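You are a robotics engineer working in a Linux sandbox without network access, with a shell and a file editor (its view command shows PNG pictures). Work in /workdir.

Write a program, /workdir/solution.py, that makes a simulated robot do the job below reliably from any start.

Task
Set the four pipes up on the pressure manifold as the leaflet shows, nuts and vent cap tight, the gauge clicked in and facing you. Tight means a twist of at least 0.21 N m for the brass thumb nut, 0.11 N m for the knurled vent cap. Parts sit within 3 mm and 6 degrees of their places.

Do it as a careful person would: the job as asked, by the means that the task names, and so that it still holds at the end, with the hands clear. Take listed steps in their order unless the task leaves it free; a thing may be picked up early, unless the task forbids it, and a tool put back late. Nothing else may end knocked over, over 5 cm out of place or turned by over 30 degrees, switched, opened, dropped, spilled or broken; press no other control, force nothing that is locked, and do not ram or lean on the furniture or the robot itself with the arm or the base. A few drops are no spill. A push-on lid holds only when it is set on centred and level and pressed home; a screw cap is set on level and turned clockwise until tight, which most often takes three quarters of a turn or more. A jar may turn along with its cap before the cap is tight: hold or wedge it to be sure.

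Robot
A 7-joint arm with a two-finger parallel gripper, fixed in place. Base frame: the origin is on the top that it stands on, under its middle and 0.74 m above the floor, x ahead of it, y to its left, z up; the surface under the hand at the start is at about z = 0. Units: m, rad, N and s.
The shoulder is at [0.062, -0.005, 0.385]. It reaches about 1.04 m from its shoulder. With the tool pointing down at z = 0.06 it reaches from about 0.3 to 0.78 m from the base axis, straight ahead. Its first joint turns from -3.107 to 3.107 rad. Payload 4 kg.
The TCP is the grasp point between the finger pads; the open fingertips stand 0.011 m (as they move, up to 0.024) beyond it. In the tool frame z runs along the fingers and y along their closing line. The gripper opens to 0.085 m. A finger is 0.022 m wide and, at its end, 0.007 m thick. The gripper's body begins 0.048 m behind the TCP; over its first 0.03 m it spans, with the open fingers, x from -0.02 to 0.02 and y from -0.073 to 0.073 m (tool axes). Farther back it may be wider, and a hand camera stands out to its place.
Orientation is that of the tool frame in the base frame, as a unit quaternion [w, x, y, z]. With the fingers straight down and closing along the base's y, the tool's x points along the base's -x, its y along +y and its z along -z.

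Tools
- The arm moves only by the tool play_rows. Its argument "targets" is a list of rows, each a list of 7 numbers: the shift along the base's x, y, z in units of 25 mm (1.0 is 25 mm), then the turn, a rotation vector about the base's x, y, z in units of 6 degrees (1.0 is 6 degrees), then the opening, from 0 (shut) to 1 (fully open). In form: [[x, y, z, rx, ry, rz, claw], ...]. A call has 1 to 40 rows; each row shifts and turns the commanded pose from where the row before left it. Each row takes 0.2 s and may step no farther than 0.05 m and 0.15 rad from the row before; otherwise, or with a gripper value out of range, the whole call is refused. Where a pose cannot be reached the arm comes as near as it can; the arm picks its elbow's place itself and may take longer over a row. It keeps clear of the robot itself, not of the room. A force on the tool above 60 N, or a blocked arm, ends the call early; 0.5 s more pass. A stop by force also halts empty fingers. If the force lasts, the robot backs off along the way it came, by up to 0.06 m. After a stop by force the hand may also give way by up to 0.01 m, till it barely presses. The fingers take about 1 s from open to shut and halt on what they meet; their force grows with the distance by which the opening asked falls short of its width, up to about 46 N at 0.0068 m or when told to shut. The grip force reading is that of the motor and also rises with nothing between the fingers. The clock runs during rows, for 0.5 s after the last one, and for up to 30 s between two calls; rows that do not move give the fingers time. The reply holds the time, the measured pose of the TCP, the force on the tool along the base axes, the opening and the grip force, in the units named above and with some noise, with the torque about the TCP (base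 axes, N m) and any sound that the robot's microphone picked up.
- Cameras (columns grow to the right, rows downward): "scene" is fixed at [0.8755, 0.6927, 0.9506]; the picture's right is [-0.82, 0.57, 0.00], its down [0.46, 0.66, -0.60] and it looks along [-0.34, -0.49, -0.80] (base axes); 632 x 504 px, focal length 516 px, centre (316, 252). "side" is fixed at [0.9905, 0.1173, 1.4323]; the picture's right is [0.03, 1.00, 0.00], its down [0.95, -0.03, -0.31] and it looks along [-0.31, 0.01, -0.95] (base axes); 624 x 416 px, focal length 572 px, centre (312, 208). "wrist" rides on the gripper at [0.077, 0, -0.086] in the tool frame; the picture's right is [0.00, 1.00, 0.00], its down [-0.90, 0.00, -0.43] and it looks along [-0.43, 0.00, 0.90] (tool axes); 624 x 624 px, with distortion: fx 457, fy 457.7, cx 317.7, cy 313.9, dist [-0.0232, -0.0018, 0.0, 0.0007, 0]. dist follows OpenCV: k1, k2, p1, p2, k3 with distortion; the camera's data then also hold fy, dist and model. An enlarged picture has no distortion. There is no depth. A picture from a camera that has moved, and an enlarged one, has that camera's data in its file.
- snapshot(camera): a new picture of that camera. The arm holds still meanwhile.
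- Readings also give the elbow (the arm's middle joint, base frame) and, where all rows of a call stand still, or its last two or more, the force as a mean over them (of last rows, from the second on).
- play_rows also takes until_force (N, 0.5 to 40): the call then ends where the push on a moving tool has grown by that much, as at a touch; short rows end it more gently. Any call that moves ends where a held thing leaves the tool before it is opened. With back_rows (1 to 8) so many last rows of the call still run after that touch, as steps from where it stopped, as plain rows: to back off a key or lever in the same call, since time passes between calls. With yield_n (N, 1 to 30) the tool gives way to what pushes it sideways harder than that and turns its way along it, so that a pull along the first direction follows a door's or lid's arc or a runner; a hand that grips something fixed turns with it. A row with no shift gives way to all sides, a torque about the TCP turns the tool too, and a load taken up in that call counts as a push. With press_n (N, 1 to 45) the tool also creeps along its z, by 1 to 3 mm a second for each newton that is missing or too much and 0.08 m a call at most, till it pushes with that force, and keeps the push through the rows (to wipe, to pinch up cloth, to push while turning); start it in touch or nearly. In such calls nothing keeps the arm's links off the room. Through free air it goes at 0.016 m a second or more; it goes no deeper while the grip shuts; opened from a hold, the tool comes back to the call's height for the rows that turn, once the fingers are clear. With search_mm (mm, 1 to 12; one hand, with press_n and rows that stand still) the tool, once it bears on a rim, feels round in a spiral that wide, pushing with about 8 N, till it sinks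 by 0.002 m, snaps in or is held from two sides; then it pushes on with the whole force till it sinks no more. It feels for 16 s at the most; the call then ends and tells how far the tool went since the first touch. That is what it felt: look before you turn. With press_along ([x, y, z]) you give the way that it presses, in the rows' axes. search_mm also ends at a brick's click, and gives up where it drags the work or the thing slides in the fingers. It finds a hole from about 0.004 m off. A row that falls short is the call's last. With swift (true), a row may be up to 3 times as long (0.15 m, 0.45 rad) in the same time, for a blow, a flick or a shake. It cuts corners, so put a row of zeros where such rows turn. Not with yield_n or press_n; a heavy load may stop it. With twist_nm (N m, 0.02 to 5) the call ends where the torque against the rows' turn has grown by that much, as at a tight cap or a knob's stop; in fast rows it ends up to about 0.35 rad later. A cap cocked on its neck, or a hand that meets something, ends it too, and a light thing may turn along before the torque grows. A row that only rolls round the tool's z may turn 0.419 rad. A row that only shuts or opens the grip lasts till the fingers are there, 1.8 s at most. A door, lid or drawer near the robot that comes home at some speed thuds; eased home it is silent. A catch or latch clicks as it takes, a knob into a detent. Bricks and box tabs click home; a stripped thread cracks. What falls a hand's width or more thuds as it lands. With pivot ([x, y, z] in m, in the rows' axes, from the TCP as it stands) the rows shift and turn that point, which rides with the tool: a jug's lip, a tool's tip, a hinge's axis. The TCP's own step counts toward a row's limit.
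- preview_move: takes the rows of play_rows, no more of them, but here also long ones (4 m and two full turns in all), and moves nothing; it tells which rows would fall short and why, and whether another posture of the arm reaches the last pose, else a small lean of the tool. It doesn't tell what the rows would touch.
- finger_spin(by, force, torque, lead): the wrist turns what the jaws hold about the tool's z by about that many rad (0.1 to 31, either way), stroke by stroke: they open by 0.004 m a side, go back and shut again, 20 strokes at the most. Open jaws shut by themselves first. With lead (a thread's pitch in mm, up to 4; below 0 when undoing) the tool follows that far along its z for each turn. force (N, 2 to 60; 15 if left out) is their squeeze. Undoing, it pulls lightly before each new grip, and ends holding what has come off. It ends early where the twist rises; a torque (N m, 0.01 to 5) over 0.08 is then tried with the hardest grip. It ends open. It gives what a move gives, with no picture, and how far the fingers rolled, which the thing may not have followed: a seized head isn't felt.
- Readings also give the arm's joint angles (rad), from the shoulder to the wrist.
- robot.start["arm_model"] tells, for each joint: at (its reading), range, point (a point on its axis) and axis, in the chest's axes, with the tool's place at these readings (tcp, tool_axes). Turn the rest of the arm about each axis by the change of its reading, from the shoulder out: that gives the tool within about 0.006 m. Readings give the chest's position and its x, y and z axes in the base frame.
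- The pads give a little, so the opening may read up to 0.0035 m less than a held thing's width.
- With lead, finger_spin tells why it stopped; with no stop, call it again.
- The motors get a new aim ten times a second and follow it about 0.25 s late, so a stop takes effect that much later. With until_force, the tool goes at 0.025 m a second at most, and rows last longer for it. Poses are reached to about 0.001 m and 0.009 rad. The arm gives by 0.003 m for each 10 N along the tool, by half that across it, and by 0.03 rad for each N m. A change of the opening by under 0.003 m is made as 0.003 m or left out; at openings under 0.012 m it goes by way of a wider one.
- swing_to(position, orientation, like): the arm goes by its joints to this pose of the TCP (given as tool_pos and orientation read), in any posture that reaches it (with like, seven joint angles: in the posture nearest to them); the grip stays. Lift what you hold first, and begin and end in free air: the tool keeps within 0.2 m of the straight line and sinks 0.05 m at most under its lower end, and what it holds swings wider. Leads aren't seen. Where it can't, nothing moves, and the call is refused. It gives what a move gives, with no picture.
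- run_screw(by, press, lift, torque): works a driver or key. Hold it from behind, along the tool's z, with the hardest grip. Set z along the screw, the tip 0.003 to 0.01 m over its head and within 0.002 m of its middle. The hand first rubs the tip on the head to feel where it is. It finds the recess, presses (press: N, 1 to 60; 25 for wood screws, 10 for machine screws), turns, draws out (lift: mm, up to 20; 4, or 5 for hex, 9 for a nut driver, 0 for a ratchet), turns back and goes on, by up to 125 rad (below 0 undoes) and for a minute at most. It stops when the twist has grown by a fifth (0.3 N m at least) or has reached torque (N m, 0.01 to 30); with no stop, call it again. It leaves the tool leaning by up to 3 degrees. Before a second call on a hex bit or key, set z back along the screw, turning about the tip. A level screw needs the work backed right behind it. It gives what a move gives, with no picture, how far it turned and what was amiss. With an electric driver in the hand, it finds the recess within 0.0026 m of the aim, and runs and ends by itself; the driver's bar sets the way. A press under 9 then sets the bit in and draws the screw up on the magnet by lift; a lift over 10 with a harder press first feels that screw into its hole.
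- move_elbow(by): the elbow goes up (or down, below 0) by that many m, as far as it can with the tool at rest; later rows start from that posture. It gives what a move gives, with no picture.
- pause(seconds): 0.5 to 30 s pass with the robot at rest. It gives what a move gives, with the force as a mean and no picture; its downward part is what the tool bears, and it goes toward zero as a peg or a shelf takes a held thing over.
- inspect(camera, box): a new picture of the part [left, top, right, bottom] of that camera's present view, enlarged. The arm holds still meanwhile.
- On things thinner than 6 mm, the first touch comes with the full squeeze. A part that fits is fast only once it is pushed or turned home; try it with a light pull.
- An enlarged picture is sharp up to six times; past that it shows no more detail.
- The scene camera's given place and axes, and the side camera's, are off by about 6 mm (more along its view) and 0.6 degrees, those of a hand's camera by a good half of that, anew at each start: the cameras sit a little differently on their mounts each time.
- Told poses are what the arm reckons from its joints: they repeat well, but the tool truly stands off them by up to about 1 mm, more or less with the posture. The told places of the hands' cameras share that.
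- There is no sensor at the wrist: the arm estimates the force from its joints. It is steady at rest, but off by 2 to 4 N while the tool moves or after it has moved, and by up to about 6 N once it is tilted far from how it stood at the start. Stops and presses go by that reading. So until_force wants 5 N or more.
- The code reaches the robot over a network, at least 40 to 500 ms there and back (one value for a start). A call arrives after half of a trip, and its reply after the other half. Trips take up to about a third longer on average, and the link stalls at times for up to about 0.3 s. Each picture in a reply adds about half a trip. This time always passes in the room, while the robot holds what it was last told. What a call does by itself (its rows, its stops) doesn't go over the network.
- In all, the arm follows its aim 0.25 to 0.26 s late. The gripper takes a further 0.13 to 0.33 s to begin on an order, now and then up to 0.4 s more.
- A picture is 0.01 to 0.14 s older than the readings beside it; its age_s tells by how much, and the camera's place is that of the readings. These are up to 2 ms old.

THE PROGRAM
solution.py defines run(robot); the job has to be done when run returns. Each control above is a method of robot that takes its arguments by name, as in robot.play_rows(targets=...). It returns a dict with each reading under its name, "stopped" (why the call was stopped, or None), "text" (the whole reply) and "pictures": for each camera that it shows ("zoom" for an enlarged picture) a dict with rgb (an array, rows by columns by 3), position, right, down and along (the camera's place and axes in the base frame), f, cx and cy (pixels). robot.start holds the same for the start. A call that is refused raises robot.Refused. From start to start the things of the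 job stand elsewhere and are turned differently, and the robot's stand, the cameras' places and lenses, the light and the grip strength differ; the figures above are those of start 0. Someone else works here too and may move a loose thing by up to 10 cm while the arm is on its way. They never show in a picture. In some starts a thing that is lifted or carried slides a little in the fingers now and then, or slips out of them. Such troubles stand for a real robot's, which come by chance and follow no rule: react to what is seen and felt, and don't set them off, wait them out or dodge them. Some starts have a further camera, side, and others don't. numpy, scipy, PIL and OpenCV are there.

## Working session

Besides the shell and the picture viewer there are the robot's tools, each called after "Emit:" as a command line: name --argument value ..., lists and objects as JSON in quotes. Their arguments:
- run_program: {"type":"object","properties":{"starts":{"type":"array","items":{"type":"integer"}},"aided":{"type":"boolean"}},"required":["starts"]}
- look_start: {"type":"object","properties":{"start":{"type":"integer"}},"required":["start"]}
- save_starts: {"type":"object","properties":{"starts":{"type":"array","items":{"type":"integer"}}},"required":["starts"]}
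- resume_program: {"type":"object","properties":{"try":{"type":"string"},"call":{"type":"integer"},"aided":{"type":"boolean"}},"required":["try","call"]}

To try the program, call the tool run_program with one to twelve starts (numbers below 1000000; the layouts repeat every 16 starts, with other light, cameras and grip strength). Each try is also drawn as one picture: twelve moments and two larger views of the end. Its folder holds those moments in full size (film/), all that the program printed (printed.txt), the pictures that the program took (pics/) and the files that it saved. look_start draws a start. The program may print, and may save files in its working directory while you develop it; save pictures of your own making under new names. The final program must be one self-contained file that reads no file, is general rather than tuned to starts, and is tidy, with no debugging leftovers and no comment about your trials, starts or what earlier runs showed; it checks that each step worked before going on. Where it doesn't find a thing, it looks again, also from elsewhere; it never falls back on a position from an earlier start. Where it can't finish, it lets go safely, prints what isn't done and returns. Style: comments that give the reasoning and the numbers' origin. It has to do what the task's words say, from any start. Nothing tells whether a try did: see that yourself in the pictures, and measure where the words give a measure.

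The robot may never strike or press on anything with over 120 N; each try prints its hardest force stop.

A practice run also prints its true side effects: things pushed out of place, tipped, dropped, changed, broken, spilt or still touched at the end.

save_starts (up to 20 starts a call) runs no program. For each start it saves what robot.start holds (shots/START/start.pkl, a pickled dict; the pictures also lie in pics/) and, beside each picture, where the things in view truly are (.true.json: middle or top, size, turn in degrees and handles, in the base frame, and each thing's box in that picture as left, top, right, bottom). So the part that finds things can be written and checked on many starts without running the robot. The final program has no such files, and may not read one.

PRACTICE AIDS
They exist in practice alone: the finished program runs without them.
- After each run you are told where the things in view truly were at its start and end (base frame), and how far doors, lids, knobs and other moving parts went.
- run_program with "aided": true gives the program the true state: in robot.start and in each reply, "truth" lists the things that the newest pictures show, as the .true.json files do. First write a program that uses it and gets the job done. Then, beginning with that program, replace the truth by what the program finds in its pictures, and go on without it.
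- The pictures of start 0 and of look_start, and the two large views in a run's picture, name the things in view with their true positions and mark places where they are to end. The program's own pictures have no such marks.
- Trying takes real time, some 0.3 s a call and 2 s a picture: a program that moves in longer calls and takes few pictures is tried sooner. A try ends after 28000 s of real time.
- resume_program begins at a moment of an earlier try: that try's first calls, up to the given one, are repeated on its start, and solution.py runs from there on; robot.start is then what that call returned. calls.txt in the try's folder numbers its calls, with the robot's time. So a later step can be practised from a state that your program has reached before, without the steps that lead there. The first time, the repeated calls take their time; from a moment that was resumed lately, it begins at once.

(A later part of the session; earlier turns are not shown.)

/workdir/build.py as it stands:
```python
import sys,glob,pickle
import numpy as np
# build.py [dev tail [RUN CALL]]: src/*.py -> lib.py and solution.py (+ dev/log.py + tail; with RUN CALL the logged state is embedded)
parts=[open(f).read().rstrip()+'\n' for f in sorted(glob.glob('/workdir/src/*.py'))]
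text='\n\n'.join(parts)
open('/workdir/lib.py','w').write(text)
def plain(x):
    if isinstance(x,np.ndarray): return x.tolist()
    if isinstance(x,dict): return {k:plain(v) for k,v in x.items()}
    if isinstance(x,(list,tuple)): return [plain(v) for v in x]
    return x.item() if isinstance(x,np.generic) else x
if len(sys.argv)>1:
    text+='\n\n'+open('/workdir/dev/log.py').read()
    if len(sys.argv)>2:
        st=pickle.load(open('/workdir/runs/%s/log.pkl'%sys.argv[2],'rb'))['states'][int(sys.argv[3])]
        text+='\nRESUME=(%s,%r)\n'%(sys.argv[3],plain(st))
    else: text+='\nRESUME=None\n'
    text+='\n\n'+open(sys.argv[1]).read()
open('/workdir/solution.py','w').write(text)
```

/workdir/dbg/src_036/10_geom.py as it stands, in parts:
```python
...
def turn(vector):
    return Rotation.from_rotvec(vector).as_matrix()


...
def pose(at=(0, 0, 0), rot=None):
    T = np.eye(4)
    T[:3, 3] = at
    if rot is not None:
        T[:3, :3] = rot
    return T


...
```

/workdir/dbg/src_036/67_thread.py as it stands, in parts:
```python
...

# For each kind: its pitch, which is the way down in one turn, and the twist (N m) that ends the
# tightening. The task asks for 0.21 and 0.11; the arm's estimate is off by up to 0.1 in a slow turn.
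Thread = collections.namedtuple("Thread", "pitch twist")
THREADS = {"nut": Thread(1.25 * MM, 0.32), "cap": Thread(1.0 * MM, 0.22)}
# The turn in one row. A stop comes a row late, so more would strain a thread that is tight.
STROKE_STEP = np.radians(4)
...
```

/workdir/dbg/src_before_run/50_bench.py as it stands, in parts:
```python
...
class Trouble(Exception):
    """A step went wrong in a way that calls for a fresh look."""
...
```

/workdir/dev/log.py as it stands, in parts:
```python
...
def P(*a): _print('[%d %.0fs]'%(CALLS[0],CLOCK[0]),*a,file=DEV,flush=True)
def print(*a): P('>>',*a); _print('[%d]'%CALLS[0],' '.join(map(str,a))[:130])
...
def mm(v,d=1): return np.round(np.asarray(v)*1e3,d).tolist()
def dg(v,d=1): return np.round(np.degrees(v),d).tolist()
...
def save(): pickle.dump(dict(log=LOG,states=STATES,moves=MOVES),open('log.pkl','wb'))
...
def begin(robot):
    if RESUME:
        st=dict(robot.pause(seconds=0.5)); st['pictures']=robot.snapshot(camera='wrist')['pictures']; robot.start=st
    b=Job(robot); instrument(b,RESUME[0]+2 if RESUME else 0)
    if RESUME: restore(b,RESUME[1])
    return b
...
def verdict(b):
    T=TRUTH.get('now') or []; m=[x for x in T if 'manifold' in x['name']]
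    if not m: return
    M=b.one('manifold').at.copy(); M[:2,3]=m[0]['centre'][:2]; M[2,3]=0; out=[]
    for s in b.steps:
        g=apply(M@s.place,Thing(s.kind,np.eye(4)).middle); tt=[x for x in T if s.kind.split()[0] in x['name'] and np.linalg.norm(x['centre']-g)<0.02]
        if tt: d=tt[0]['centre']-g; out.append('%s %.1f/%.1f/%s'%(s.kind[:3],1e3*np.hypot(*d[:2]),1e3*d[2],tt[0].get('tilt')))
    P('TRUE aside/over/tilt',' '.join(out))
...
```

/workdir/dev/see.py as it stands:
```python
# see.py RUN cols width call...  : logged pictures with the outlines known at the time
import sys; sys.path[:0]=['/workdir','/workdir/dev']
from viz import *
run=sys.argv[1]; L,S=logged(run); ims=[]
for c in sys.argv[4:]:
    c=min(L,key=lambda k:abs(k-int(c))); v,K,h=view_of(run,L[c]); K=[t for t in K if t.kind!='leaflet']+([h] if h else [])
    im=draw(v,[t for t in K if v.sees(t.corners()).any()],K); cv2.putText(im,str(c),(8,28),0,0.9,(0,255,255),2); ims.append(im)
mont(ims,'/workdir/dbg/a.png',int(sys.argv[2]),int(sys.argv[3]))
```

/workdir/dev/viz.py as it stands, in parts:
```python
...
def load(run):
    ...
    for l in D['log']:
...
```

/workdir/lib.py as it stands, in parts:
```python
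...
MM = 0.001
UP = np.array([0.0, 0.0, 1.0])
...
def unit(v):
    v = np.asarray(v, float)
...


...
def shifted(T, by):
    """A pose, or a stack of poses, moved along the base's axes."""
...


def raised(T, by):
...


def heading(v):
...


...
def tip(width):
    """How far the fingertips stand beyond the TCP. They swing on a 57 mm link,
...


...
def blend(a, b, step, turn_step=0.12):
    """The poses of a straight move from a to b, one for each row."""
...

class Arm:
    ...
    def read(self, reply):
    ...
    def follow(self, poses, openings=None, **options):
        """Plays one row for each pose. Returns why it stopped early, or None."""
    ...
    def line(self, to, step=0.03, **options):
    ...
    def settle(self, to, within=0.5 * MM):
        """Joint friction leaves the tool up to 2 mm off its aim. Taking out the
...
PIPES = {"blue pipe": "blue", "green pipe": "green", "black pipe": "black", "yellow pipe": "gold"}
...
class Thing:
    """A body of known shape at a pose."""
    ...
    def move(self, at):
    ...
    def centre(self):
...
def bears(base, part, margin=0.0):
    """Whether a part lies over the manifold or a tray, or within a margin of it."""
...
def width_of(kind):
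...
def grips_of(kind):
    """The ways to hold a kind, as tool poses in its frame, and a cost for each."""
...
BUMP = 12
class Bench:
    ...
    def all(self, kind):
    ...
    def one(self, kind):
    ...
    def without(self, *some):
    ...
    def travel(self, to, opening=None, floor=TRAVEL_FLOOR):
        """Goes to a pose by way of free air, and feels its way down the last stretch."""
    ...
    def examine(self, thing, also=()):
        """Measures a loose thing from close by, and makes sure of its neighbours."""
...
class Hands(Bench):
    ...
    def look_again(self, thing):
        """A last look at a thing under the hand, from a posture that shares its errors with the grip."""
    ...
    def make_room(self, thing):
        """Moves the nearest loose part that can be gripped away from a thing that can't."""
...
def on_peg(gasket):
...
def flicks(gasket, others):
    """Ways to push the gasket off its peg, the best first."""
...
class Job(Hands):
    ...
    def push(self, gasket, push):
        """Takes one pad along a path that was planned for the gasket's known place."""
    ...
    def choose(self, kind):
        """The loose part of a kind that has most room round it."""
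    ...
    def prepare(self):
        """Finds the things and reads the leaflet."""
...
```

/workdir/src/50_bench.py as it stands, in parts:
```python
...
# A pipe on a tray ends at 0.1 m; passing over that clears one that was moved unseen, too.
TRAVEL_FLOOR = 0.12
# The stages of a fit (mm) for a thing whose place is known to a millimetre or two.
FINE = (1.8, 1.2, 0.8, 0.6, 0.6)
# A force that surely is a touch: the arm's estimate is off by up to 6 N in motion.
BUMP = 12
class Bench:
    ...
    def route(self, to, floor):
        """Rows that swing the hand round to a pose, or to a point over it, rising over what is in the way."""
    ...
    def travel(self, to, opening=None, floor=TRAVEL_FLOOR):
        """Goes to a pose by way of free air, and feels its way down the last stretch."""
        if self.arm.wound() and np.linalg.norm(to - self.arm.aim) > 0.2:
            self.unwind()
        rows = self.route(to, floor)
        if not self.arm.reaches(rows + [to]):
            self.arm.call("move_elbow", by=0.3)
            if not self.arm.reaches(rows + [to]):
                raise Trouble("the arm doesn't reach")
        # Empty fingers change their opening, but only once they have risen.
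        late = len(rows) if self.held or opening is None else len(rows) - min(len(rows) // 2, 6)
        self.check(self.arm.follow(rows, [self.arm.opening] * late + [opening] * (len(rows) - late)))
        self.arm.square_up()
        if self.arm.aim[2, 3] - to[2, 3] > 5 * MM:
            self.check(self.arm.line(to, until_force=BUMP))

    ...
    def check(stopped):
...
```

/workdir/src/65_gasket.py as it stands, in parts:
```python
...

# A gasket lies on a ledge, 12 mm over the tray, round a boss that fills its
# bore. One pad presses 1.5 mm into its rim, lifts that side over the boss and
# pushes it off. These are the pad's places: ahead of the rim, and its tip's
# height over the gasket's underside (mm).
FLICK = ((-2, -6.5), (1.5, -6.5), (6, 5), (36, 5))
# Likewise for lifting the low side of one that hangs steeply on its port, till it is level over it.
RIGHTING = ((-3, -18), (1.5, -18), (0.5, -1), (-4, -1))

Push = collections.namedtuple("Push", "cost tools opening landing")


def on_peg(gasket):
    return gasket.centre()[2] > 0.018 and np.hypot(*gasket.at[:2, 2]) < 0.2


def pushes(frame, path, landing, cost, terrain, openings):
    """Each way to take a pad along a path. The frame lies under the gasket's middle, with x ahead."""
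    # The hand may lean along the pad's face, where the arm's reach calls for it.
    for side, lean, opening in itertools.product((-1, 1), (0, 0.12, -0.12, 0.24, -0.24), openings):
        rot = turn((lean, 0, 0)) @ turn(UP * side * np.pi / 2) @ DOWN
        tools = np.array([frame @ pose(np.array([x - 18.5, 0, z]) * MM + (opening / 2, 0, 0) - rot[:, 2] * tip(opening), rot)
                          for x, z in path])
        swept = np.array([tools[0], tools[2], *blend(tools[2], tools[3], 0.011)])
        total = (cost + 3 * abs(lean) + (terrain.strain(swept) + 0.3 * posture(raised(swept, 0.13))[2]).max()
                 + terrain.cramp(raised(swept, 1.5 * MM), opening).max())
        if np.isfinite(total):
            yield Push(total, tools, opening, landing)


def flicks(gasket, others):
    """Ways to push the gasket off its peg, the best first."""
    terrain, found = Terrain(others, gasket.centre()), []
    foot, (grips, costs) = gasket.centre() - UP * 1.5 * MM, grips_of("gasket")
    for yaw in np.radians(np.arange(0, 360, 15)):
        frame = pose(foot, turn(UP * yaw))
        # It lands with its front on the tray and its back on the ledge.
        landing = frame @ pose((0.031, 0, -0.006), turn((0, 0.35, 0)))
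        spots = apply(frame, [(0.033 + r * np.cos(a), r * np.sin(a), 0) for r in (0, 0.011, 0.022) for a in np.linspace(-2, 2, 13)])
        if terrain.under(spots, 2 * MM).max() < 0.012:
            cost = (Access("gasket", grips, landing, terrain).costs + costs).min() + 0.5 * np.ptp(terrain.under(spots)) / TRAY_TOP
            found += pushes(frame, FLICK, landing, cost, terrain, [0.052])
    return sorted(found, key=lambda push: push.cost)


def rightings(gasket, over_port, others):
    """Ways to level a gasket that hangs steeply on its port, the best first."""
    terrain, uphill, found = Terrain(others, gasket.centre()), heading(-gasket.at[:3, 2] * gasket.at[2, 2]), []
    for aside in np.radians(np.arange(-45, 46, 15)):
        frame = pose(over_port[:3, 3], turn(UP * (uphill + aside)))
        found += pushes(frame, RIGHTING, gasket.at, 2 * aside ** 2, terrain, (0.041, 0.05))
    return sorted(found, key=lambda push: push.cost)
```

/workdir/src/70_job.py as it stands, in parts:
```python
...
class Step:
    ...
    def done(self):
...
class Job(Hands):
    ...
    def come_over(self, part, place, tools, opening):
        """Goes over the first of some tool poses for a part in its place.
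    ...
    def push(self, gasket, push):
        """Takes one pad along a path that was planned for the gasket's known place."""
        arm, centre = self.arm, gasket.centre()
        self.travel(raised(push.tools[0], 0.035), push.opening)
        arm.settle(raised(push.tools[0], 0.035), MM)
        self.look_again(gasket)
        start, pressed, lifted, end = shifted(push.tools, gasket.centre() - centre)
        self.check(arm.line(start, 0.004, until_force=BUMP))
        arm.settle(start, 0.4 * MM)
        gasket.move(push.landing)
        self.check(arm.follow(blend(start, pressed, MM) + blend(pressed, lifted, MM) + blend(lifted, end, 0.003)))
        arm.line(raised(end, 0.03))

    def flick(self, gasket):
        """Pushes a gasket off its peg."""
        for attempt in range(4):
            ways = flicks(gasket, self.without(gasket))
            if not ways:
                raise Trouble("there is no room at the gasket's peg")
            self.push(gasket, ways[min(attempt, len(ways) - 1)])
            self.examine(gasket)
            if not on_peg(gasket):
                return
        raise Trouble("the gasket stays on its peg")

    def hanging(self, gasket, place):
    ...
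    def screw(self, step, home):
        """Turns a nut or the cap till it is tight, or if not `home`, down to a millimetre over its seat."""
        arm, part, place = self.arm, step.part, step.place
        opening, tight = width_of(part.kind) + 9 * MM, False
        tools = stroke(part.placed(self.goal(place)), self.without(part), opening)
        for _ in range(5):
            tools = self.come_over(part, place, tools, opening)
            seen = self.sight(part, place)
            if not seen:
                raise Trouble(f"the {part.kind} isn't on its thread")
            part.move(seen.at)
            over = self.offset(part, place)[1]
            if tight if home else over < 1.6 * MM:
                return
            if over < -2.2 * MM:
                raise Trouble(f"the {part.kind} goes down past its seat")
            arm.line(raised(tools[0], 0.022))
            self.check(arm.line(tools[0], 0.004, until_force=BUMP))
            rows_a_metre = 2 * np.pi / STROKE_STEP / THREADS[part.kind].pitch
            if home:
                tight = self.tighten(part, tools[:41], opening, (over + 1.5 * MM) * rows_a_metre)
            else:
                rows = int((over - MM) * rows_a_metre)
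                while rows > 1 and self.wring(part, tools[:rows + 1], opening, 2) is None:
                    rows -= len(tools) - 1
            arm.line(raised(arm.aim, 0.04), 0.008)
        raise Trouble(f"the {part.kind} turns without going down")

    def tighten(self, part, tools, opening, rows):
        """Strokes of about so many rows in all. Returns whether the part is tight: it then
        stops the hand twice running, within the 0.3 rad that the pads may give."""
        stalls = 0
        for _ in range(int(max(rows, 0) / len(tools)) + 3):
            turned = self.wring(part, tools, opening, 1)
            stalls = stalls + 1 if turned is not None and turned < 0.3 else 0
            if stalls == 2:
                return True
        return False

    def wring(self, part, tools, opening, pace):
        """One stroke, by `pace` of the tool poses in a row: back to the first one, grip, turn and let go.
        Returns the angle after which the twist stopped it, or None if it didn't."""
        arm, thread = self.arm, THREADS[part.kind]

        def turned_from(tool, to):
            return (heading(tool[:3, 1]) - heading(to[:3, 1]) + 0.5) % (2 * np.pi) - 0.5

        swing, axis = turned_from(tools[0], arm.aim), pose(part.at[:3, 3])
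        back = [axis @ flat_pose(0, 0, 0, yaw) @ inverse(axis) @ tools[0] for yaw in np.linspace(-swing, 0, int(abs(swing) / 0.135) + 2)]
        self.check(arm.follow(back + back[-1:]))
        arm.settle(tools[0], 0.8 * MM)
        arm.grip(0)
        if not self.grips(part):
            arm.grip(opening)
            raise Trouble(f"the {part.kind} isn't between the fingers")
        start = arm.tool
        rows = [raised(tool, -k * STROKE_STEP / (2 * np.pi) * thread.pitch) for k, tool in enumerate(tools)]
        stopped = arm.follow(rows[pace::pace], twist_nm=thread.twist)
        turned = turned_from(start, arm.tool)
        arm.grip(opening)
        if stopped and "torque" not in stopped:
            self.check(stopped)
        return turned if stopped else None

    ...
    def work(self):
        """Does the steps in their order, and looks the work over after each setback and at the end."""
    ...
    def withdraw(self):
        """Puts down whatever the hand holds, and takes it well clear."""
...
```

```bash
cd /workdir; cat > dev/t_step.py <<'E'
def tr(name,near):
    tt=[x for x in TRUTH['now'] if name in x['name']]
    return min(tt,key=lambda x:np.linalg.norm(x['centre']-near)) if tt else None
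def run(robot):
    b=begin(robot); prepare(b); arm=b.arm
    try:
        for n in range(3):
            g=[x for x in b.all('gasket') if on_peg(x) and not x.seated and not bears(b.one('manifold'),x)]
            g=b.choose('gasket') if n==0 else g[0]
            b.examine(g); push=flicks(g,b.without(g))[0]; centre=g.centre()
            b.travel(raised(push.tools[0],0.035),push.opening); arm.settle(raised(push.tools[0],0.035),MM); b.look_again(g)
            start,pressed,lifted,end=shifted(push.tools,g.centre()-centre); fw=unit((end-lifted)[:3,3]); sd=np.cross(UP,fw)
            arm.line(start,0.004,until_force=BUMP); arm.settle(start,0.4*MM)
            c0=np.array(tr('gasket',centre)['centre']); s0=np.array(tr('stopper',centre)['centre']); c=c0
            P('gasket',mm(c0),'dir',dg(heading(fw),0),'zerr',mm(g.centre()[2]-c0[2]))
            for p in blend(start,pressed,2*MM)+blend(pressed,lifted,3*MM)+blend(lifted,end,3*MM):
                arm.line(p,MM if p[2,3]<lifted[2,3]-1e-4 else 3*MM)
                x=tr('gasket',c); c=np.array(x['centre']); s=np.array(tr('stopper',s0)['centre'])-s0
                padx=(arm.tool-start)[:3,3]@fw-0.002; padz=(arm.tool-start)[2,3]+start[2,3]-tip(0.052)
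                P('pad %.1f z %.1f ring %.1f %.1f z %.1f tilt %s tray %.1f %.1f F %.1f %.1f %.1f'%(padx*1e3,padz*1e3,(c-c0)@fw*1e3,(c-c0)@sd*1e3,c[2]*1e3,x['tilt'],s@fw*1e3,s@sd*1e3,arm.force@fw,arm.force@sd,arm.force[2]))
            arm.line(raised(end,0.03)); g.move(push.landing); b.examine(g)
    except Trouble as e: print('GIVING UP',e)
    finally: save()
E
python build.py dev/t_step.py 038_start9 181
```

```text
(no output)
```

Emit:
resume_program --try "038_start9" --call 181 --aided true

```text
start 9: the program ran to its end; ended at 381 s after 133 calls; force stops 0; side effects: none; picture: runs/039_start9/film.png
truly, at the start (base frame, m): pressure manifold middle [0.511, -0.025, 0.077], turned 96.0 degrees; flat gasket middle [0.605, -0.285, 0.022], turned 90.0 degrees; blue test pipe middle [0.641, -0.396, 0.053], turned -123.0 degrees; brass stopper middle [0.629, -0.143, 0.02], turned 18.0 degrees; flat gasket middle [0.535, -0.285, 0.022], turned 90.0 degrees; green test pipe middle [0.48, -0.53, 0.045], turned -34.0 degrees; brass stopper middle [0.524, -0.368, 0.028], turned -33.0 degrees; flat gasket middle [0.465, -0.285, 0.022], turned 90.0 degrees; black test pipe middle [0.679, -0.3, 0.045], turned -176.0 degrees; brass stopper middle [0.454, -0.366, 0.028], turned 58.0 degrees; flat gasket middle [0.395, -0.285, 0.022], turned 90.0 degrees; yellow test pipe middle [0.355, -0.543, 0.045], turned 180.0 degrees; brass stopper middle [0.304, -0.392, 0.02], turned 136.0 degrees; clamp yoke middle [0.495, 0.199, 0.025], turned 178.0 degrees; brass thumb nut middle [0.492, 0.36, 0.016], turned -60.0 degrees; brass thumb nut middle [0.53, 0.255, 0.016], turned 51.0 degrees
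truly, at the end (base frame, m): pressure manifold middle [0.511, -0.025, 0.077], turned 96.0 degrees; flat gasket middle [0.604, -0.319, 0.016], turned 72.0 degrees; blue test pipe middle [0.644, -0.401, 0.053], turned -123.0 degrees; brass stopper middle [0.629, -0.143, 0.02], turned 18.0 degrees; flat gasket middle [0.567, -0.294, 0.016], turned 101.0 degrees; green test pipe middle [0.48, -0.53, 0.045], turned -34.0 degrees; brass stopper middle [0.527, -0.373, 0.028], turned -33.0 degrees; flat gasket middle [0.489, -0.269, 0.016], turned 123.0 degrees; black test pipe middle [0.679, -0.3, 0.045], turned -176.0 degrees; brass stopper middle [0.457, -0.371, 0.028], turned 58.0 degrees; flat gasket middle [0.495, -0.102, 0.023], turned 113.0 degrees; yellow test pipe middle [0.355, -0.543, 0.045], turned 180.0 degrees; brass stopper middle [0.304, -0.392, 0.02], turned 136.0 degrees; clamp yoke middle [0.495, 0.199, 0.025], turned 178.0 degrees; brass thumb nut middle [0.492, 0.36, 0.016], turned -60.0 degrees; brass thumb nut middle [0.53, 0.255, 0.016], turned 51.0 degrees
```

```bash
cd /workdir; cut -c1-150 runs/039_start9/dev.txt | grep -v TRUTH
```

```text
[192 245s] examined gasket [463.0, -289.1, 21.1] tilt 0.1 err [1.0, 0.9, -0.9] tilt 0
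[198 259s] gasket [462.0, -290.0, 22.0] dir 30.0 zerr -0.9
[199 260s] pad -0.8 z 13.4 ring 0.0 0.0 z 22.0 tilt 0 tray 0.0 0.0 F -0.5 1.5 -0.8
[200 261s] pad 1.3 z 13.5 ring 1.4 0.4 z 22.0 tilt 0 tray 0.0 0.0 F -0.7 1.0 -0.4
[201 262s] pad 1.5 z 15.2 ring 1.4 0.4 z 22.0 tilt 1 tray 0.0 0.0 F -2.5 1.0 -1.3
[202 263s] pad 3.2 z 18.0 ring 2.7 0.7 z 24.0 tilt 4 tray 0.5 0.9 F -2.1 1.0 -0.5
[203 264s] pad 3.7 z 20.5 ring 3.6 0.2 z 23.0 tilt 8 tray 0.5 0.9 F -2.7 1.2 -0.3
[204 265s] pad 5.0 z 22.8 ring 6.0 2.3 z 23.0 tilt 18 tray 0.5 0.9 F -1.0 0.9 -0.5
[205 266s] pad 6.0 z 25.0 ring 6.0 2.3 z 23.0 tilt 19 tray 0.5 0.9 F -1.1 1.5 -0.5
[206 267s] pad 7.6 z 25.4 ring 6.0 2.3 z 22.0 tilt 21 tray 1.4 0.4 F -3.9 1.7 0.6
[207 268s] pad 12.3 z 25.1 ring 12.3 3.3 z 21.0 tilt 38 tray 2.7 0.7 F -1.5 0.8 -0.7
[208 269s] pad 14.9 z 24.9 ring 12.8 4.2 z 20.0 tilt 37 tray 2.7 0.7 F -1.3 1.4 -0.7
[209 270s] pad 18.1 z 25.2 ring 16.7 8.9 z 20.0 tilt 35 tray 2.7 0.7 F -0.8 0.2 -1.5
[210 271s] pad 21.3 z 25.0 ring 20.3 9.1 z 19.0 tilt 33 tray 2.7 0.7 F -0.4 0.7 -1.5
[211 272s] pad 24.4 z 25.0 ring 22.5 9.0 z 19.0 tilt 32 tray 2.7 0.7 F -0.5 1.2 -1.7
[212 273s] pad 27.2 z 24.8 ring 25.6 8.3 z 19.0 tilt 31 tray 2.7 0.7 F -0.5 1.5 -1.7
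[213 274s] pad 30.2 z 25.6 ring 27.8 8.2 z 18.0 tilt 29 tray 2.7 0.7 F -0.9 1.4 -1.5
[214 274s] pad 33.2 z 24.9 ring 30.9 7.6 z 17.0 tilt 26 tray 2.7 0.7 F -0.5 1.5 -1.5
[215 275s] pad 35.7 z 24.8 ring 32.3 7.9 z 16.0 tilt 22 tray 2.7 0.7 F -0.7 1.1 -2.0
[225 284s]   track gasket tray [1.6, 1.4] -0.6 sup 0.74
[225 284s] examined gasket [486.3, -266.3, 15.6] tilt 22.5 err [0.3, 0.7, -0.4] tilt 22
[234 292s] examined gasket [536.0, -286.5, 20.9] tilt 0.2 err [1.0, 0.5, -1.1] tilt 0
[244 310s] gasket [535.0, -287.0, 22.0] dir -30.0 zerr -1.1
[245 310s] pad -0.9 z 12.8 ring 0.0 0.0 z 22.0 tilt 0 tray 0.0 0.0 F -1.6 -1.5 -0.7
[246 312s] pad 0.7 z 12.9 ring 0.9 0.5 z 22.0 tilt 0 tray 0.0 0.0 F -2.1 -1.0 -0.8
[247 313s] pad 1.9 z 15.4 ring 2.2 0.1 z 22.0 tilt 0 tray 0.0 0.0 F -1.9 -1.0 -1.1
[248 314s] pad 2.4 z 17.5 ring 2.2 0.1 z 23.0 tilt 3 tray 0.9 0.5 F -3.9 -1.1 -1.7
[249 315s] pad 4.3 z 20.3 ring 4.5 0.3 z 25.0 tilt 2 tray 1.4 -0.4 F -2.2 -1.0 -0.6
[250 316s] pad 4.4 z 22.2 ring 4.0 1.1 z 23.0 tilt 9 tray 1.4 -0.4 F -3.6 -0.7 -1.0
[251 317s] pad 6.2 z 24.8 ring 7.7 6.7 z 20.0 tilt 37 tray 1.4 -0.4 F -2.1 -0.6 -1.3
[252 318s] pad 8.3 z 24.5 ring 7.7 6.7 z 20.0 tilt 37 tray 1.4 -0.4 F -1.6 -0.5 -1.2
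[253 319s] pad 10.1 z 25.0 ring 8.0 8.1 z 20.0 tilt 37 tray 1.4 -0.4 F -3.4 -0.8 1.0
[254 319s] pad 14.3 z 24.6 ring 13.2 11.1 z 24.0 tilt 26 tray 1.4 -0.4 F -1.8 0.1 1.1
[255 320s] pad 16.1 z 25.6 ring 13.7 10.2 z 20.0 tilt 34 tray 1.4 -0.4 F -2.8 0.0 3.0
[256 321s] pad 20.3 z 24.3 ring 17.7 11.4 z 19.0 tilt 33 tray 2.7 -0.7 F -0.1 0.3 0.0
[257 322s] pad 22.5 z 24.6 ring 20.8 12.0 z 19.0 tilt 32 tray 2.7 -0.7 F -0.4 0.5 -0.3
[258 322s] pad 25.3 z 25.0 ring 23.0 12.1 z 19.0 tilt 31 tray 2.7 -0.7 F -0.7 0.4 -0.3
[259 323s] pad 28.2 z 24.6 ring 26.2 10.5 z 18.0 tilt 29 tray 2.7 -0.7 F 0.3 1.0 -0.7
[260 324s] pad 30.9 z 24.7 ring 28.5 10.7 z 18.0 tilt 27 tray 2.7 -0.7 F 0.2 0.2 -0.7
[261 325s] pad 34.1 z 24.8 ring 29.8 10.3 z 16.0 tilt 22 tray 2.7 -0.7 F -0.2 0.4 -0.5
[262 326s] pad 36.2 z 24.9 ring 29.8 10.3 z 16.0 tilt 22 tray 2.7 -0.7 F -0.2 0.3 -0.8
[272 334s]   track gasket tray [1.2, -0.7] -0.37 sup 0.70
[272 334s] examined gasket [567.1, -291.9, 15.5] tilt 22.3 err [1.1, 1.1, -0.5] tilt 22
[280 341s]   track gasket tray [0.3, -0.3] -0.14 sup 0.71
[280 341s] examined gasket [608.2, -287.9, 21.2] tilt 0.0 err [0.2, 1.1, -0.8] tilt 0
[287 355s] gasket [608.0, -289.0, 22.0] dir -90.0 zerr -0.8
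[288 356s] pad -1.0 z 13.1 ring 0.0 0.0 z 22.0 tilt 0 tray 0.0 0.0 F 0.9 -1.2 -0.3
[289 357s] pad 1.1 z 13.2 ring 1.0 0.0 z 22.0 tilt 0 tray 0.0 0.0 F 0.1 -0.8 -0.1
[290 358s] pad 1.4 z 15.4 ring 1.0 0.0 z 22.0 tilt 0 tray 0.0 0.0 F -0.6 -0.6 -0.4
[291 359s] pad 2.8 z 17.9 ring 2.0 0.0 z 23.0 tilt 4 tray 1.0 0.0 F -1.3 0.4 -0.3
[292 360s] pad 3.8 z 20.7 ring 3.0 0.0 z 23.0 tilt 8 tray 1.0 0.0 F -0.1 -0.5 0.5
[293 362s] pad 4.9 z 22.7 ring 5.0 0.0 z 23.0 tilt 14 tray 1.0 0.0 F 0.0 -0.6 0.4
[294 362s] pad 5.7 z 24.8 ring 5.0 0.0 z 23.0 tilt 15 tray 1.0 0.0 F 0.0 -0.6 0.5
[295 363s] pad 10.0 z 25.4 ring 9.0 -2.0 z 21.0 tilt 38 tray 1.0 0.0 F 0.2 -0.5 0.6
[296 364s] pad 12.2 z 25.4 ring 10.0 -2.0 z 20.0 tilt 37 tray 1.0 0.0 F 0.1 -0.7 0.7
[297 365s] pad 14.5 z 25.2 ring 11.0 -3.0 z 20.0 tilt 37 tray 1.0 0.0 F 0.3 -1.6 0.3
[298 366s] pad 18.0 z 24.9 ring 15.0 -3.0 z 20.0 tilt 35 tray 1.0 0.0 F 0.2 -1.5 -0.3
[299 367s] pad 20.7 z 24.9 ring 18.0 -3.0 z 20.0 tilt 34 tray 1.0 0.0 F -0.1 -1.7 -0.8
[300 368s] pad 23.6 z 25.1 ring 21.0 -5.0 z 19.0 tilt 32 tray 1.0 0.0 F -0.2 -1.2 -0.6
[301 369s] pad 26.5 z 25.1 ring 24.0 -5.0 z 19.0 tilt 31 tray 1.0 0.0 F -0.8 -1.3 -0.7
[302 370s] pad 29.7 z 25.1 ring 27.0 -4.0 z 18.0 tilt 28 tray 1.0 0.0 F -0.6 -1.6 -1.0
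[303 371s] pad 32.9 z 25.4 ring 29.0 -4.0 z 17.0 tilt 25 tray 1.0 0.0 F -0.6 -1.6 -1.1
[304 372s] pad 36.0 z 25.3 ring 30.0 -4.0 z 16.0 tilt 22 tray 1.0 0.0 F -0.6 -1.9 -1.5
[314 381s]   track gasket tray [-0.3, -1.2] -0.28 sup 0.70
[314 381s] examined gasket [604.2, -318.4, 15.7] tilt 21.8 err [0.2, 0.6, -0.3] tilt 22
```

```bash
cd /workdir; cat > dev/pushes.py <<'E'
import sys,re,glob,pickle; sys.path[:0]=['/workdir','/workdir/dev']
from viz import *
for pat in sys.argv[1:]:
  for d in sorted(glob.glob('/workdir/runs/%s_start*'%pat)):
    try: L=open(d+'/dev.txt').read().split('\n')
    except: L=open(d+'/printed.txt').read().split('\n')
    try: M=pickle.load(open(d+'/log.pkl','rb'))['moves']
    except: continue
    out=[]
    for m0,m in zip(M,M[1:]):
        if m[1]=='play_rows' and not m[7] and 24<=m[8]<=40 and abs(m[3]-0.052)<0.002 and m[2][2,3]<0.055:
            fw=unit((m[2]-m0[2])[:3,3]*(1,1,0)); nxt=[l for l in L if re.match(r'\[(\d+)',l) and m[0]<int(re.match(r'\[(\d+)',l).group(1))<m[0]+60]
            tray=[l for l in nxt if 'track gasket tray' in l and int(re.match(r'\[(\d+)',l).group(1))<m[0]+14]; ex=[l for l in nxt if 'examined gasket' in l]
            s=np.hypot(*eval(re.search(r'tray (\[.*?\])',tray[0]).group(1))) if tray else 0
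            t=re.search(r'tilt ([\d.]+)',ex[0]).group(1) if ex else '?'
            out.append('%d: F%.1f/%.1f tip%.1f s%.0f t%s'%(m[0],(m[4]-m0[4])@fw,(m[4]-m0[4])[2],(m[2][2,3]+m[2][2,2]*tip(0.052))*1e3,s,t))
    print(d[14:],' | '.join(out))
E
python dev/pushes.py 036 038; python dev/see.py 038_start10 4 400 346 351 360 365 402 411 412 416
```

```text
036_start1 228: F-1.7/-0.7 tip26.4 s0 t21.6 | 290: F1.6/-0.9 tip26.0 s1 t23.6 | 356: F2.0/-2.4 tip25.3 s1 t21.4 | 422: F1.8/0.7 tip26.0 s1 t22.1
036_start11 229: F-2.1/-1.0 tip25.4 s1 t22.4 | 303: F0.1/-0.2 tip25.5 s2 t22.6 | 363: F-0.7/-2.6 tip25.8 s3 t23.8 | 424: F-0.8/-2.6 tip25.4 s0 t23.1
036_start13 229: F-1.6/-0.5 tip25.4 s1 t21.6 | 304: F-2.0/-0.8 tip25.5 s0 t22.4 | 378: F-2.2/0.2 tip26.4 s1 t24.6 | 463: F-1.9/-0.9 tip26.4 s0 t22.5
036_start14 228: F-0.7/1.1 tip26.2 s0 t24.4 | 290: F0.4/-0.3 tip25.5 s2 t23.5 | 362: F-0.9/0.8 tip25.7 s1 t0.2 | 390: F0.8/-0.2 tip25.2 s5 t23.4 | 460: F0.2/-0.9 tip25.1 s1 t22.3
036_start2 135: F-0.5/-0.5 tip26.1 s0 t21.3 | 197: F0.4/-1.0 tip25.9 s1 t23.3 | 258: F0.2/-1.8 tip26.1 s0 t22.3 | 373: F-0.3/1.4 tip26.0 s1 t21.4
036_start3 225: F-0.4/0.3 tip26.2 s0 t23.8 | 286: F-1.8/-0.7 tip25.2 s4 t23.7 | 349: F-0.5/0.4 tip25.1 s1 t21.9 | 418: F0.1/-1.6 tip25.0 s1 t22.3
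036_start4 223: F-1.5/0.4 tip26.8 s1 t26.1
036_start6 232: F-2.2/1.2 tip25.4 s0 t22.6 | 316: F-3.1/-1.1 tip25.2 s1 t21.6 | 376: F-2.3/0.1 tip25.8 s0 t23.1 | 450: F-0.9/-0.2 tip25.2 s1 t22.2
036_start7 231: F-2.5/-0.8 tip25.5 s2 t22.1 | 316: F-0.4/0.2 tip25.4 s0 t23.1 | 380: F-0.4/0.0 tip25.0 s10 t28.3 | 454: F-1.1/-1.7 tip25.4 s1 t22.3
038_start0 135: F0.1/0.6 tip24.2 s3 t21.5 | 194: F-0.1/-0.3 tip24.8 s0 t22.3 | 274: F-0.2/-1.0 tip25.0 s6 t24.1 | 351: F0.6/0.3 tip25.1 s6 t28.3
038_start1 132: F0.6/-1.1 tip25.7 s0 t22.5 | 186: F-1.2/-1.3 tip25.0 s1 t22.1 | 257: F1.2/0.4 tip25.0 s5 t27.5 | 318: F-2.5/-0.4 tip25.4 s1 t21.6
038_start10 135: F0.2/1.3 tip24.6 s2 t21.4 | 204: F0.5/-0.8 tip24.7 s1 t21.3 | 287: F-0.2/-1.0 tip25.9 s0 t23.7 | 355: F-0.3/1.4 tip25.8 s7 t0.1 | 406: F-0.8/-2.2 tip25.0 s17 t0.1 | 464: F-0.5/-0.2 tip25.4 s1 t22.2
038_start12 129: F-1.1/-0.6 tip25.9 s1 t23.9 | 198: F0.3/-0.5 tip25.2 s2 t23.4 | 249: F-2.2/-0.9 tip25.4 s1 t23.5 | 317: F-0.3/1.2 tip25.7 s1 t23.6
038_start4 223: F-2.5/0.2 tip26.2 s1 t24.3 | 298: F0.6/-1.4 tip26.5 s2 t24.0 | 361: F-0.2/1.4 tip25.5 s12 t31.0 | 418: F-1.5/0.3 tip25.7 s1 t23.7
038_start5 136: F-0.2/1.1 tip26.0 s0 t22.4 | 210: F-1.9/1.1 tip26.6 s0 t23.1 | 289: F-0.6/0.6 tip25.1 s0 t22.5 | 352: F0.1/0.1 tip25.9 s0 t23.4
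038_start6 136: F-1.9/-0.2 tip25.2 s1 t21.9 | 200: F0.9/-1.4 tip25.4 s0 t21.4 | 264: F-2.1/-2.7 tip25.2 s0 t21.9 | 327: F-0.4/-1.6 tip26.0 s0 t24.6
038_start9 138: F-0.4/1.4 tip24.4 s4 t22.3 | 198: F-4.2/3.8 tip26.2 s21 t36.7
```

View /workdir/dbg/a.png

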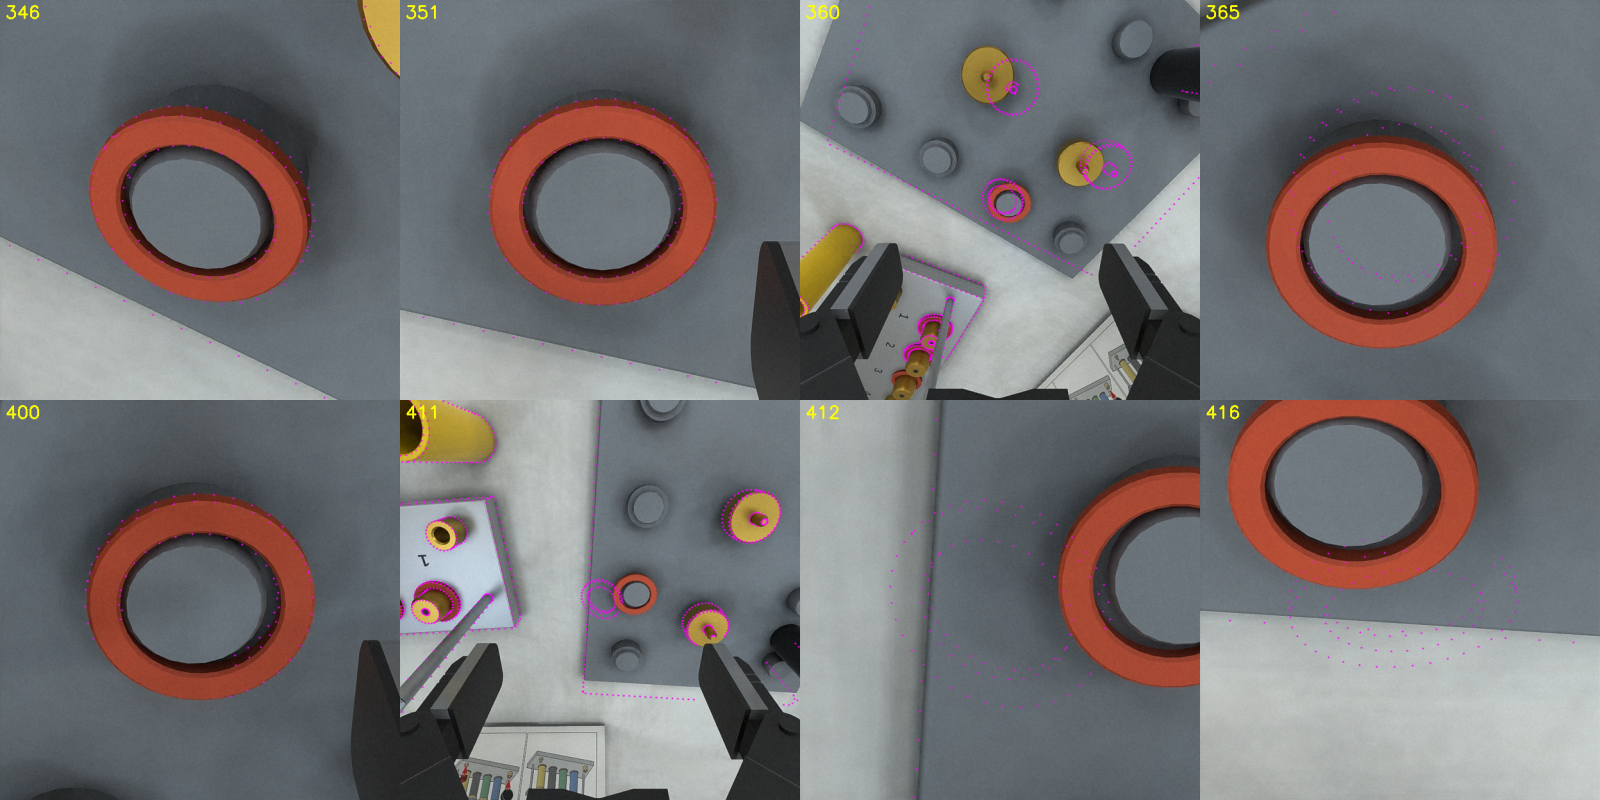

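```bash
cd /workdir; cp -r src dbg/src_038; python - <<'E'
import re
def sub(f,a,b):
    s=open(f).read(); assert s.count(a)==1,(f,a,s.count(a)); open(f,'w').write(s.replace(a,b))
g='src/65_gasket.py'
sub(g,'''# A gasket lies on a ledge, 12 mm over the tray, round a boss that fills its
# bore. One pad presses 1.5 mm into its rim, lifts that side over the boss and
# pushes it off. These are the pad's places: ahead of the rim, and its tip's
# height over the gasket's underside (mm).
FLICK = ((-2, -6.5), (1.5, -6.5), (6, 5), (36, 5))
''','''# A gasket lies on a ledge, 12 mm over the tray, round a boss that fills its
# bore. One pad presses 1.5 mm into its rim and lifts that side over the boss.
# These are the pad's places: ahead of the rim, and its tip's height over the
# gasket's underside (mm).
LIFT = ((-2, -6.5), (1.5, -6.5))
# The gasket then tips forward by 37 degrees. Pushed level, the rubber would dig in like a
# strut and shove the tray, so the pad goes on in downward strokes that lever its front up.
SHOVE = ((6, 5), (10, 5), (9.5, 7.5), (14, 5), (13, 7.5), (17.5, 5), (16.5, 7), (21, 5), (20, 6.5), (24, 5), (36, 5))
''')
sub(g,'''def on_peg(gasket):
    return gasket.centre()[2] > 0.018 and np.hypot(*gasket.at[:2, 2]) < 0.2
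''','''def slope(gasket):
    """The sine of a gasket's tilt, and the heading in which it falls."""
    downhill = gasket.at[:2, 2] * np.sign(gasket.at[2, 2])
    return np.hypot(*downhill), heading(downhill)


def on_peg(gasket):
    """Whether it lies level on its ledge, or has tipped but still hangs round the boss."""
    return gasket.centre()[2] > 0.018 and not 0.2 < slope(gasket)[0] < 0.53
''')
sub(g,"*blend(tools[2], tools[3], 0.011)])","*blend(tools[2], tools[-1], 0.011)])")
sub(g,'''    foot, (grips, costs) = gasket.centre() - UP * 1.5 * MM, grips_of("gasket")
    for yaw in np.radians(np.arange(0, 360, 15)):
        frame = pose(foot, turn(UP * yaw))
''','''    (grips, costs), (tilt, downhill) = grips_of("gasket"), slope(gasket)
    # One that has tipped has come about 15 mm from its peg's middle.
    path, yaws, foot = ((SHOVE, downhill + np.radians([0, -15, 15]), (-0.015, 0, 0.5 * MM)) if tilt > 0.2
                        else (LIFT + SHOVE, np.radians(np.arange(0, 360, 15)), (0, 0, -1.5 * MM)))
    for yaw in yaws:
        frame = pose(gasket.centre(), turn(UP * yaw)) @ pose(foot)
''')
sub(g,"pushes(frame, FLICK, landing","pushes(frame, path, landing")
sub(g,"heading(-gasket.at[:3, 2] * gasket.at[2, 2]), []","slope(gasket)[1] + np.pi, []")
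j='src/70_job.py'
sub(j,'''        start, pressed, lifted, end = shifted(push.tools, gasket.centre() - centre)
        self.check(arm.line(start, 0.004, until_force=BUMP))
        arm.settle(start, 0.4 * MM)
        gasket.move(push.landing)
        self.check(arm.follow(blend(start, pressed, MM) + blend(pressed, lifted, MM) + blend(lifted, end, 0.003)))
        arm.line(raised(end, 0.03))
''','''        *path, end = shifted(push.tools, gasket.centre() - centre)
        self.check(arm.line(path[0], 0.004, until_force=BUMP))
        arm.settle(path[0], 0.4 * MM)
        gasket.move(push.landing)
        rows = [row for a, b in zip(path, path[1:]) for row in blend(a, b, MM)]
        self.check(arm.follow(rows + blend(path[-1], end, 0.003)))
        arm.line(raised(end, 0.03))
''')
sub(j,'''        for attempt in range(4):
            ways = flicks(gasket, self.without(gasket))
            if not ways:
                raise Trouble("there is no room at the gasket's peg")
            self.push(gasket, ways[min(attempt, len(ways) - 1)])
            self.examine(gasket)
            if not on_peg(gasket):
                return
        raise Trouble("the gasket stays on its peg")
''','''        for attempt in range(5):
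            ways = flicks(gasket, self.without(gasket))
            if ways:
                self.push(gasket, ways[min(attempt, len(ways) - 1)])
            elif slope(gasket)[0] > 0.2:
                return
            else:
                self.make_room(gasket)
            self.examine(gasket)
            if not on_peg(gasket):
                return
        raise Trouble("the gasket stays on its peg")
''')
# threads
t='src/67_thread.py'
sub(t,'''# For each kind: its pitch, which is the way down in one turn, and the twist (N m) that ends the
# tightening. The task asks for 0.21 and 0.11; the arm's estimate is off by up to 0.1 in a slow turn.
Thread = collections.namedtuple("Thread", "pitch twist")
THREADS = {"nut": Thread(1.25 * MM, 0.32), "cap": Thread(1.0 * MM, 0.22)}
''','''# For each kind its pitch, which is the way down in one turn.
THREADS = {"nut": 1.25 * MM, "cap": 1.0 * MM}
# The twists (N m) that end a stroke, round by round. The task asks for 0.21 and 0.11, and the arm's
# estimate is off by up to 0.1 in an upright turn and 0.25 in a leaning one. Weak fingers
# slip before they reach the first figure; the later ones then test what that has left.
TWISTS = (0.35, 0.35, 0.3, 0.27, 0.25, 0.25)
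''')
sub(j,'''        opening, tight = width_of(part.kind) + 9 * MM, False
''','''        opening, tight = width_of(part.kind) + 9 * MM, 0
''')
sub(j,'''        for _ in range(5):
            tools = self.come_over(part, place, tools, opening)''','''        for twist in TWISTS:
            tools = self.come_over(part, place, tools, opening)''')
sub(j,'''            if tight if home else over < 1.6 * MM:
''','''            # One that feels tight but looks high has to feel so a second time.
            if tight > (over > MM) if home else over < 1.6 * MM:
''')
sub(j,"THREADS[part.kind].pitch\n","THREADS[part.kind]\n")
sub(j,"tight = self.tighten(part, tools[:41], opening, (over","tight += self.tighten(part, tools[:41], opening, twist, (over")
sub(j,"self.wring(part, tools[:rows + 1], opening, 2) is None","self.wring(part, tools[:rows + 1], opening, TWISTS[0], 2) is None")
sub(j,'''    def tighten(self, part, tools, opening, rows):
        """Strokes of about so many rows in all. Returns whether the part is tight: it then
        stops the hand twice running, within the 0.3 rad that the pads may give."""
        stalls = 0
        for _ in range(int(max(rows, 0) / len(tools)) + 3):
            turned = self.wring(part, tools, opening, 1)
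            stalls = stalls + 1 if turned is not None and turned < 0.3 else 0
            if stalls == 2:
                return True
        return False

    def wring(self, part, tools, opening, pace):''','''    def tighten(self, part, tools, opening, twist, rows):
        """Strokes of about so many rows in all. Returns whether the part is tight: it then
        stops the hand three times running, within the 0.45 rad that the pads may give."""
        stalls, strokes = 0, max(rows, 0) / len(tools) + 2
        while stalls < 3 and (stalls or strokes > 0):
            turned = self.wring(part, tools, opening, twist, 1)
            stalls = stalls + 1 if turned is not None and turned < 0.45 else 0
            strokes -= 1
        return stalls == 3

    def wring(self, part, tools, opening, twist, pace):''')
sub(j,"        arm, thread = self.arm, THREADS[part.kind]\n","        arm, pitch = self.arm, THREADS[part.kind]\n")
sub(j,"* thread.pitch) for","* pitch) for")
sub(j,"twist_nm=thread.twist","twist_nm=twist")
# carrying
b='src/50_bench.py'
sub(b,'''TRAVEL_FLOOR = 0.12
''','''TRAVEL_FLOOR = 0.12
# The other parts end below 0.05 m. Once the pipes are up, a part is carried no higher than need be.
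CARRY_FLOOR = 0.07
''')
sub(b,'''        rows = self.route(to, floor)
        if not self''','''        if self.held and all(thing.seated for thing in self.things if thing.kind in PIPES):
            floor = CARRY_FLOOR
        rows = self.route(to, floor)
        if not self''')
E
cat > dev/t_flick.py <<'E'
def run(robot):
    b=begin(robot); prepare(b); arm=b.arm; done=[]
    def riders(): return [np.array(x['centre']) for x in TRUTH['now'] if x['centre'][2]>0.021 and 'manifold' not in x['name']]
    push=Job.push
    def push2(b,g,p):
        old=riders(); c=g.centre(); push(b,g,p); new=riders()
        s=max([min(np.linalg.norm(o-n) for n in new) for o in old if 0.03<np.linalg.norm(o-c)<0.2] or [0])
        x=min((x for x in TRUTH['now'] if 'gasket' in x['name']),key=lambda x:np.linalg.norm(x['centre']-g.centre()))
        P('FLICK shift %.0f tilt %s z %.0f'%(s*1e3,x['tilt'],x['centre'][2]*1e3))
    Job.push=push2
    try:
        for n in range(4):
            g=min((x for x in b.all('gasket') if x not in done),key=lambda x:x.centre()[0]); done.append(g)
            b.examine(g)
            if flicks(g,b.without(g)): b.flick(g)
    except Trouble as e: print('GIVING UP',e)
    finally: save()
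E
cat > dev/t_all.py <<'E'
def run(robot):
    b=begin(robot)
    try:
        prepare(b); b.work(); verdict(b); print('DONE')
    except Trouble as e: print('GIVING UP',e)
    finally: save()
    b.withdraw()
E
grep -n "def heading" -A4 src/10_geom.py; python build.py dev/t_flick.py; python - <<'E'
import sys; sys.path[:0]=['/workdir','/workdir/dev']
from viz import *
D=pickle.load(open('/workdir/runs/038_start9/log.pkl','rb')); st=D['log'][-1]['state']
K=[]
for k,a,s in st['things']: t=Thing(k,np.array(a)); t.seated=s; K.append(t)
for g in K:
    if g.kind=='gasket' and not g.seated:
        w=flicks(g,[t for t in K if t is not g]); print(np.round(g.centre(),3),on_peg(g),np.round(slope(g),2),len(w),w and (round(w[0].cost,2),np.round(w[0].tools[[0,-1],:3,3],3).tolist()))
E
```

```text
57:def heading(v):
58-    return np.arctan2(v[1], v[0])
59-
60-
61-def wrap(angle):
[ 0.493 -0.3    0.019] True [0.6 0.2] 22 (np.float64(0.27), [[0.492, -0.3, 0.045], [0.521, -0.294, 0.045]])
[ 0.554 -0.306  0.022] True [0.   0.34] 78 (np.float64(0.36), [[0.558, -0.31, 0.034], [0.585, -0.337, 0.046]])
[ 0.624 -0.311  0.022] True [ 0.01 -0.16] 54 (np.float64(0.45), [[0.622, -0.316, 0.034], [0.613, -0.353, 0.046]])
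```

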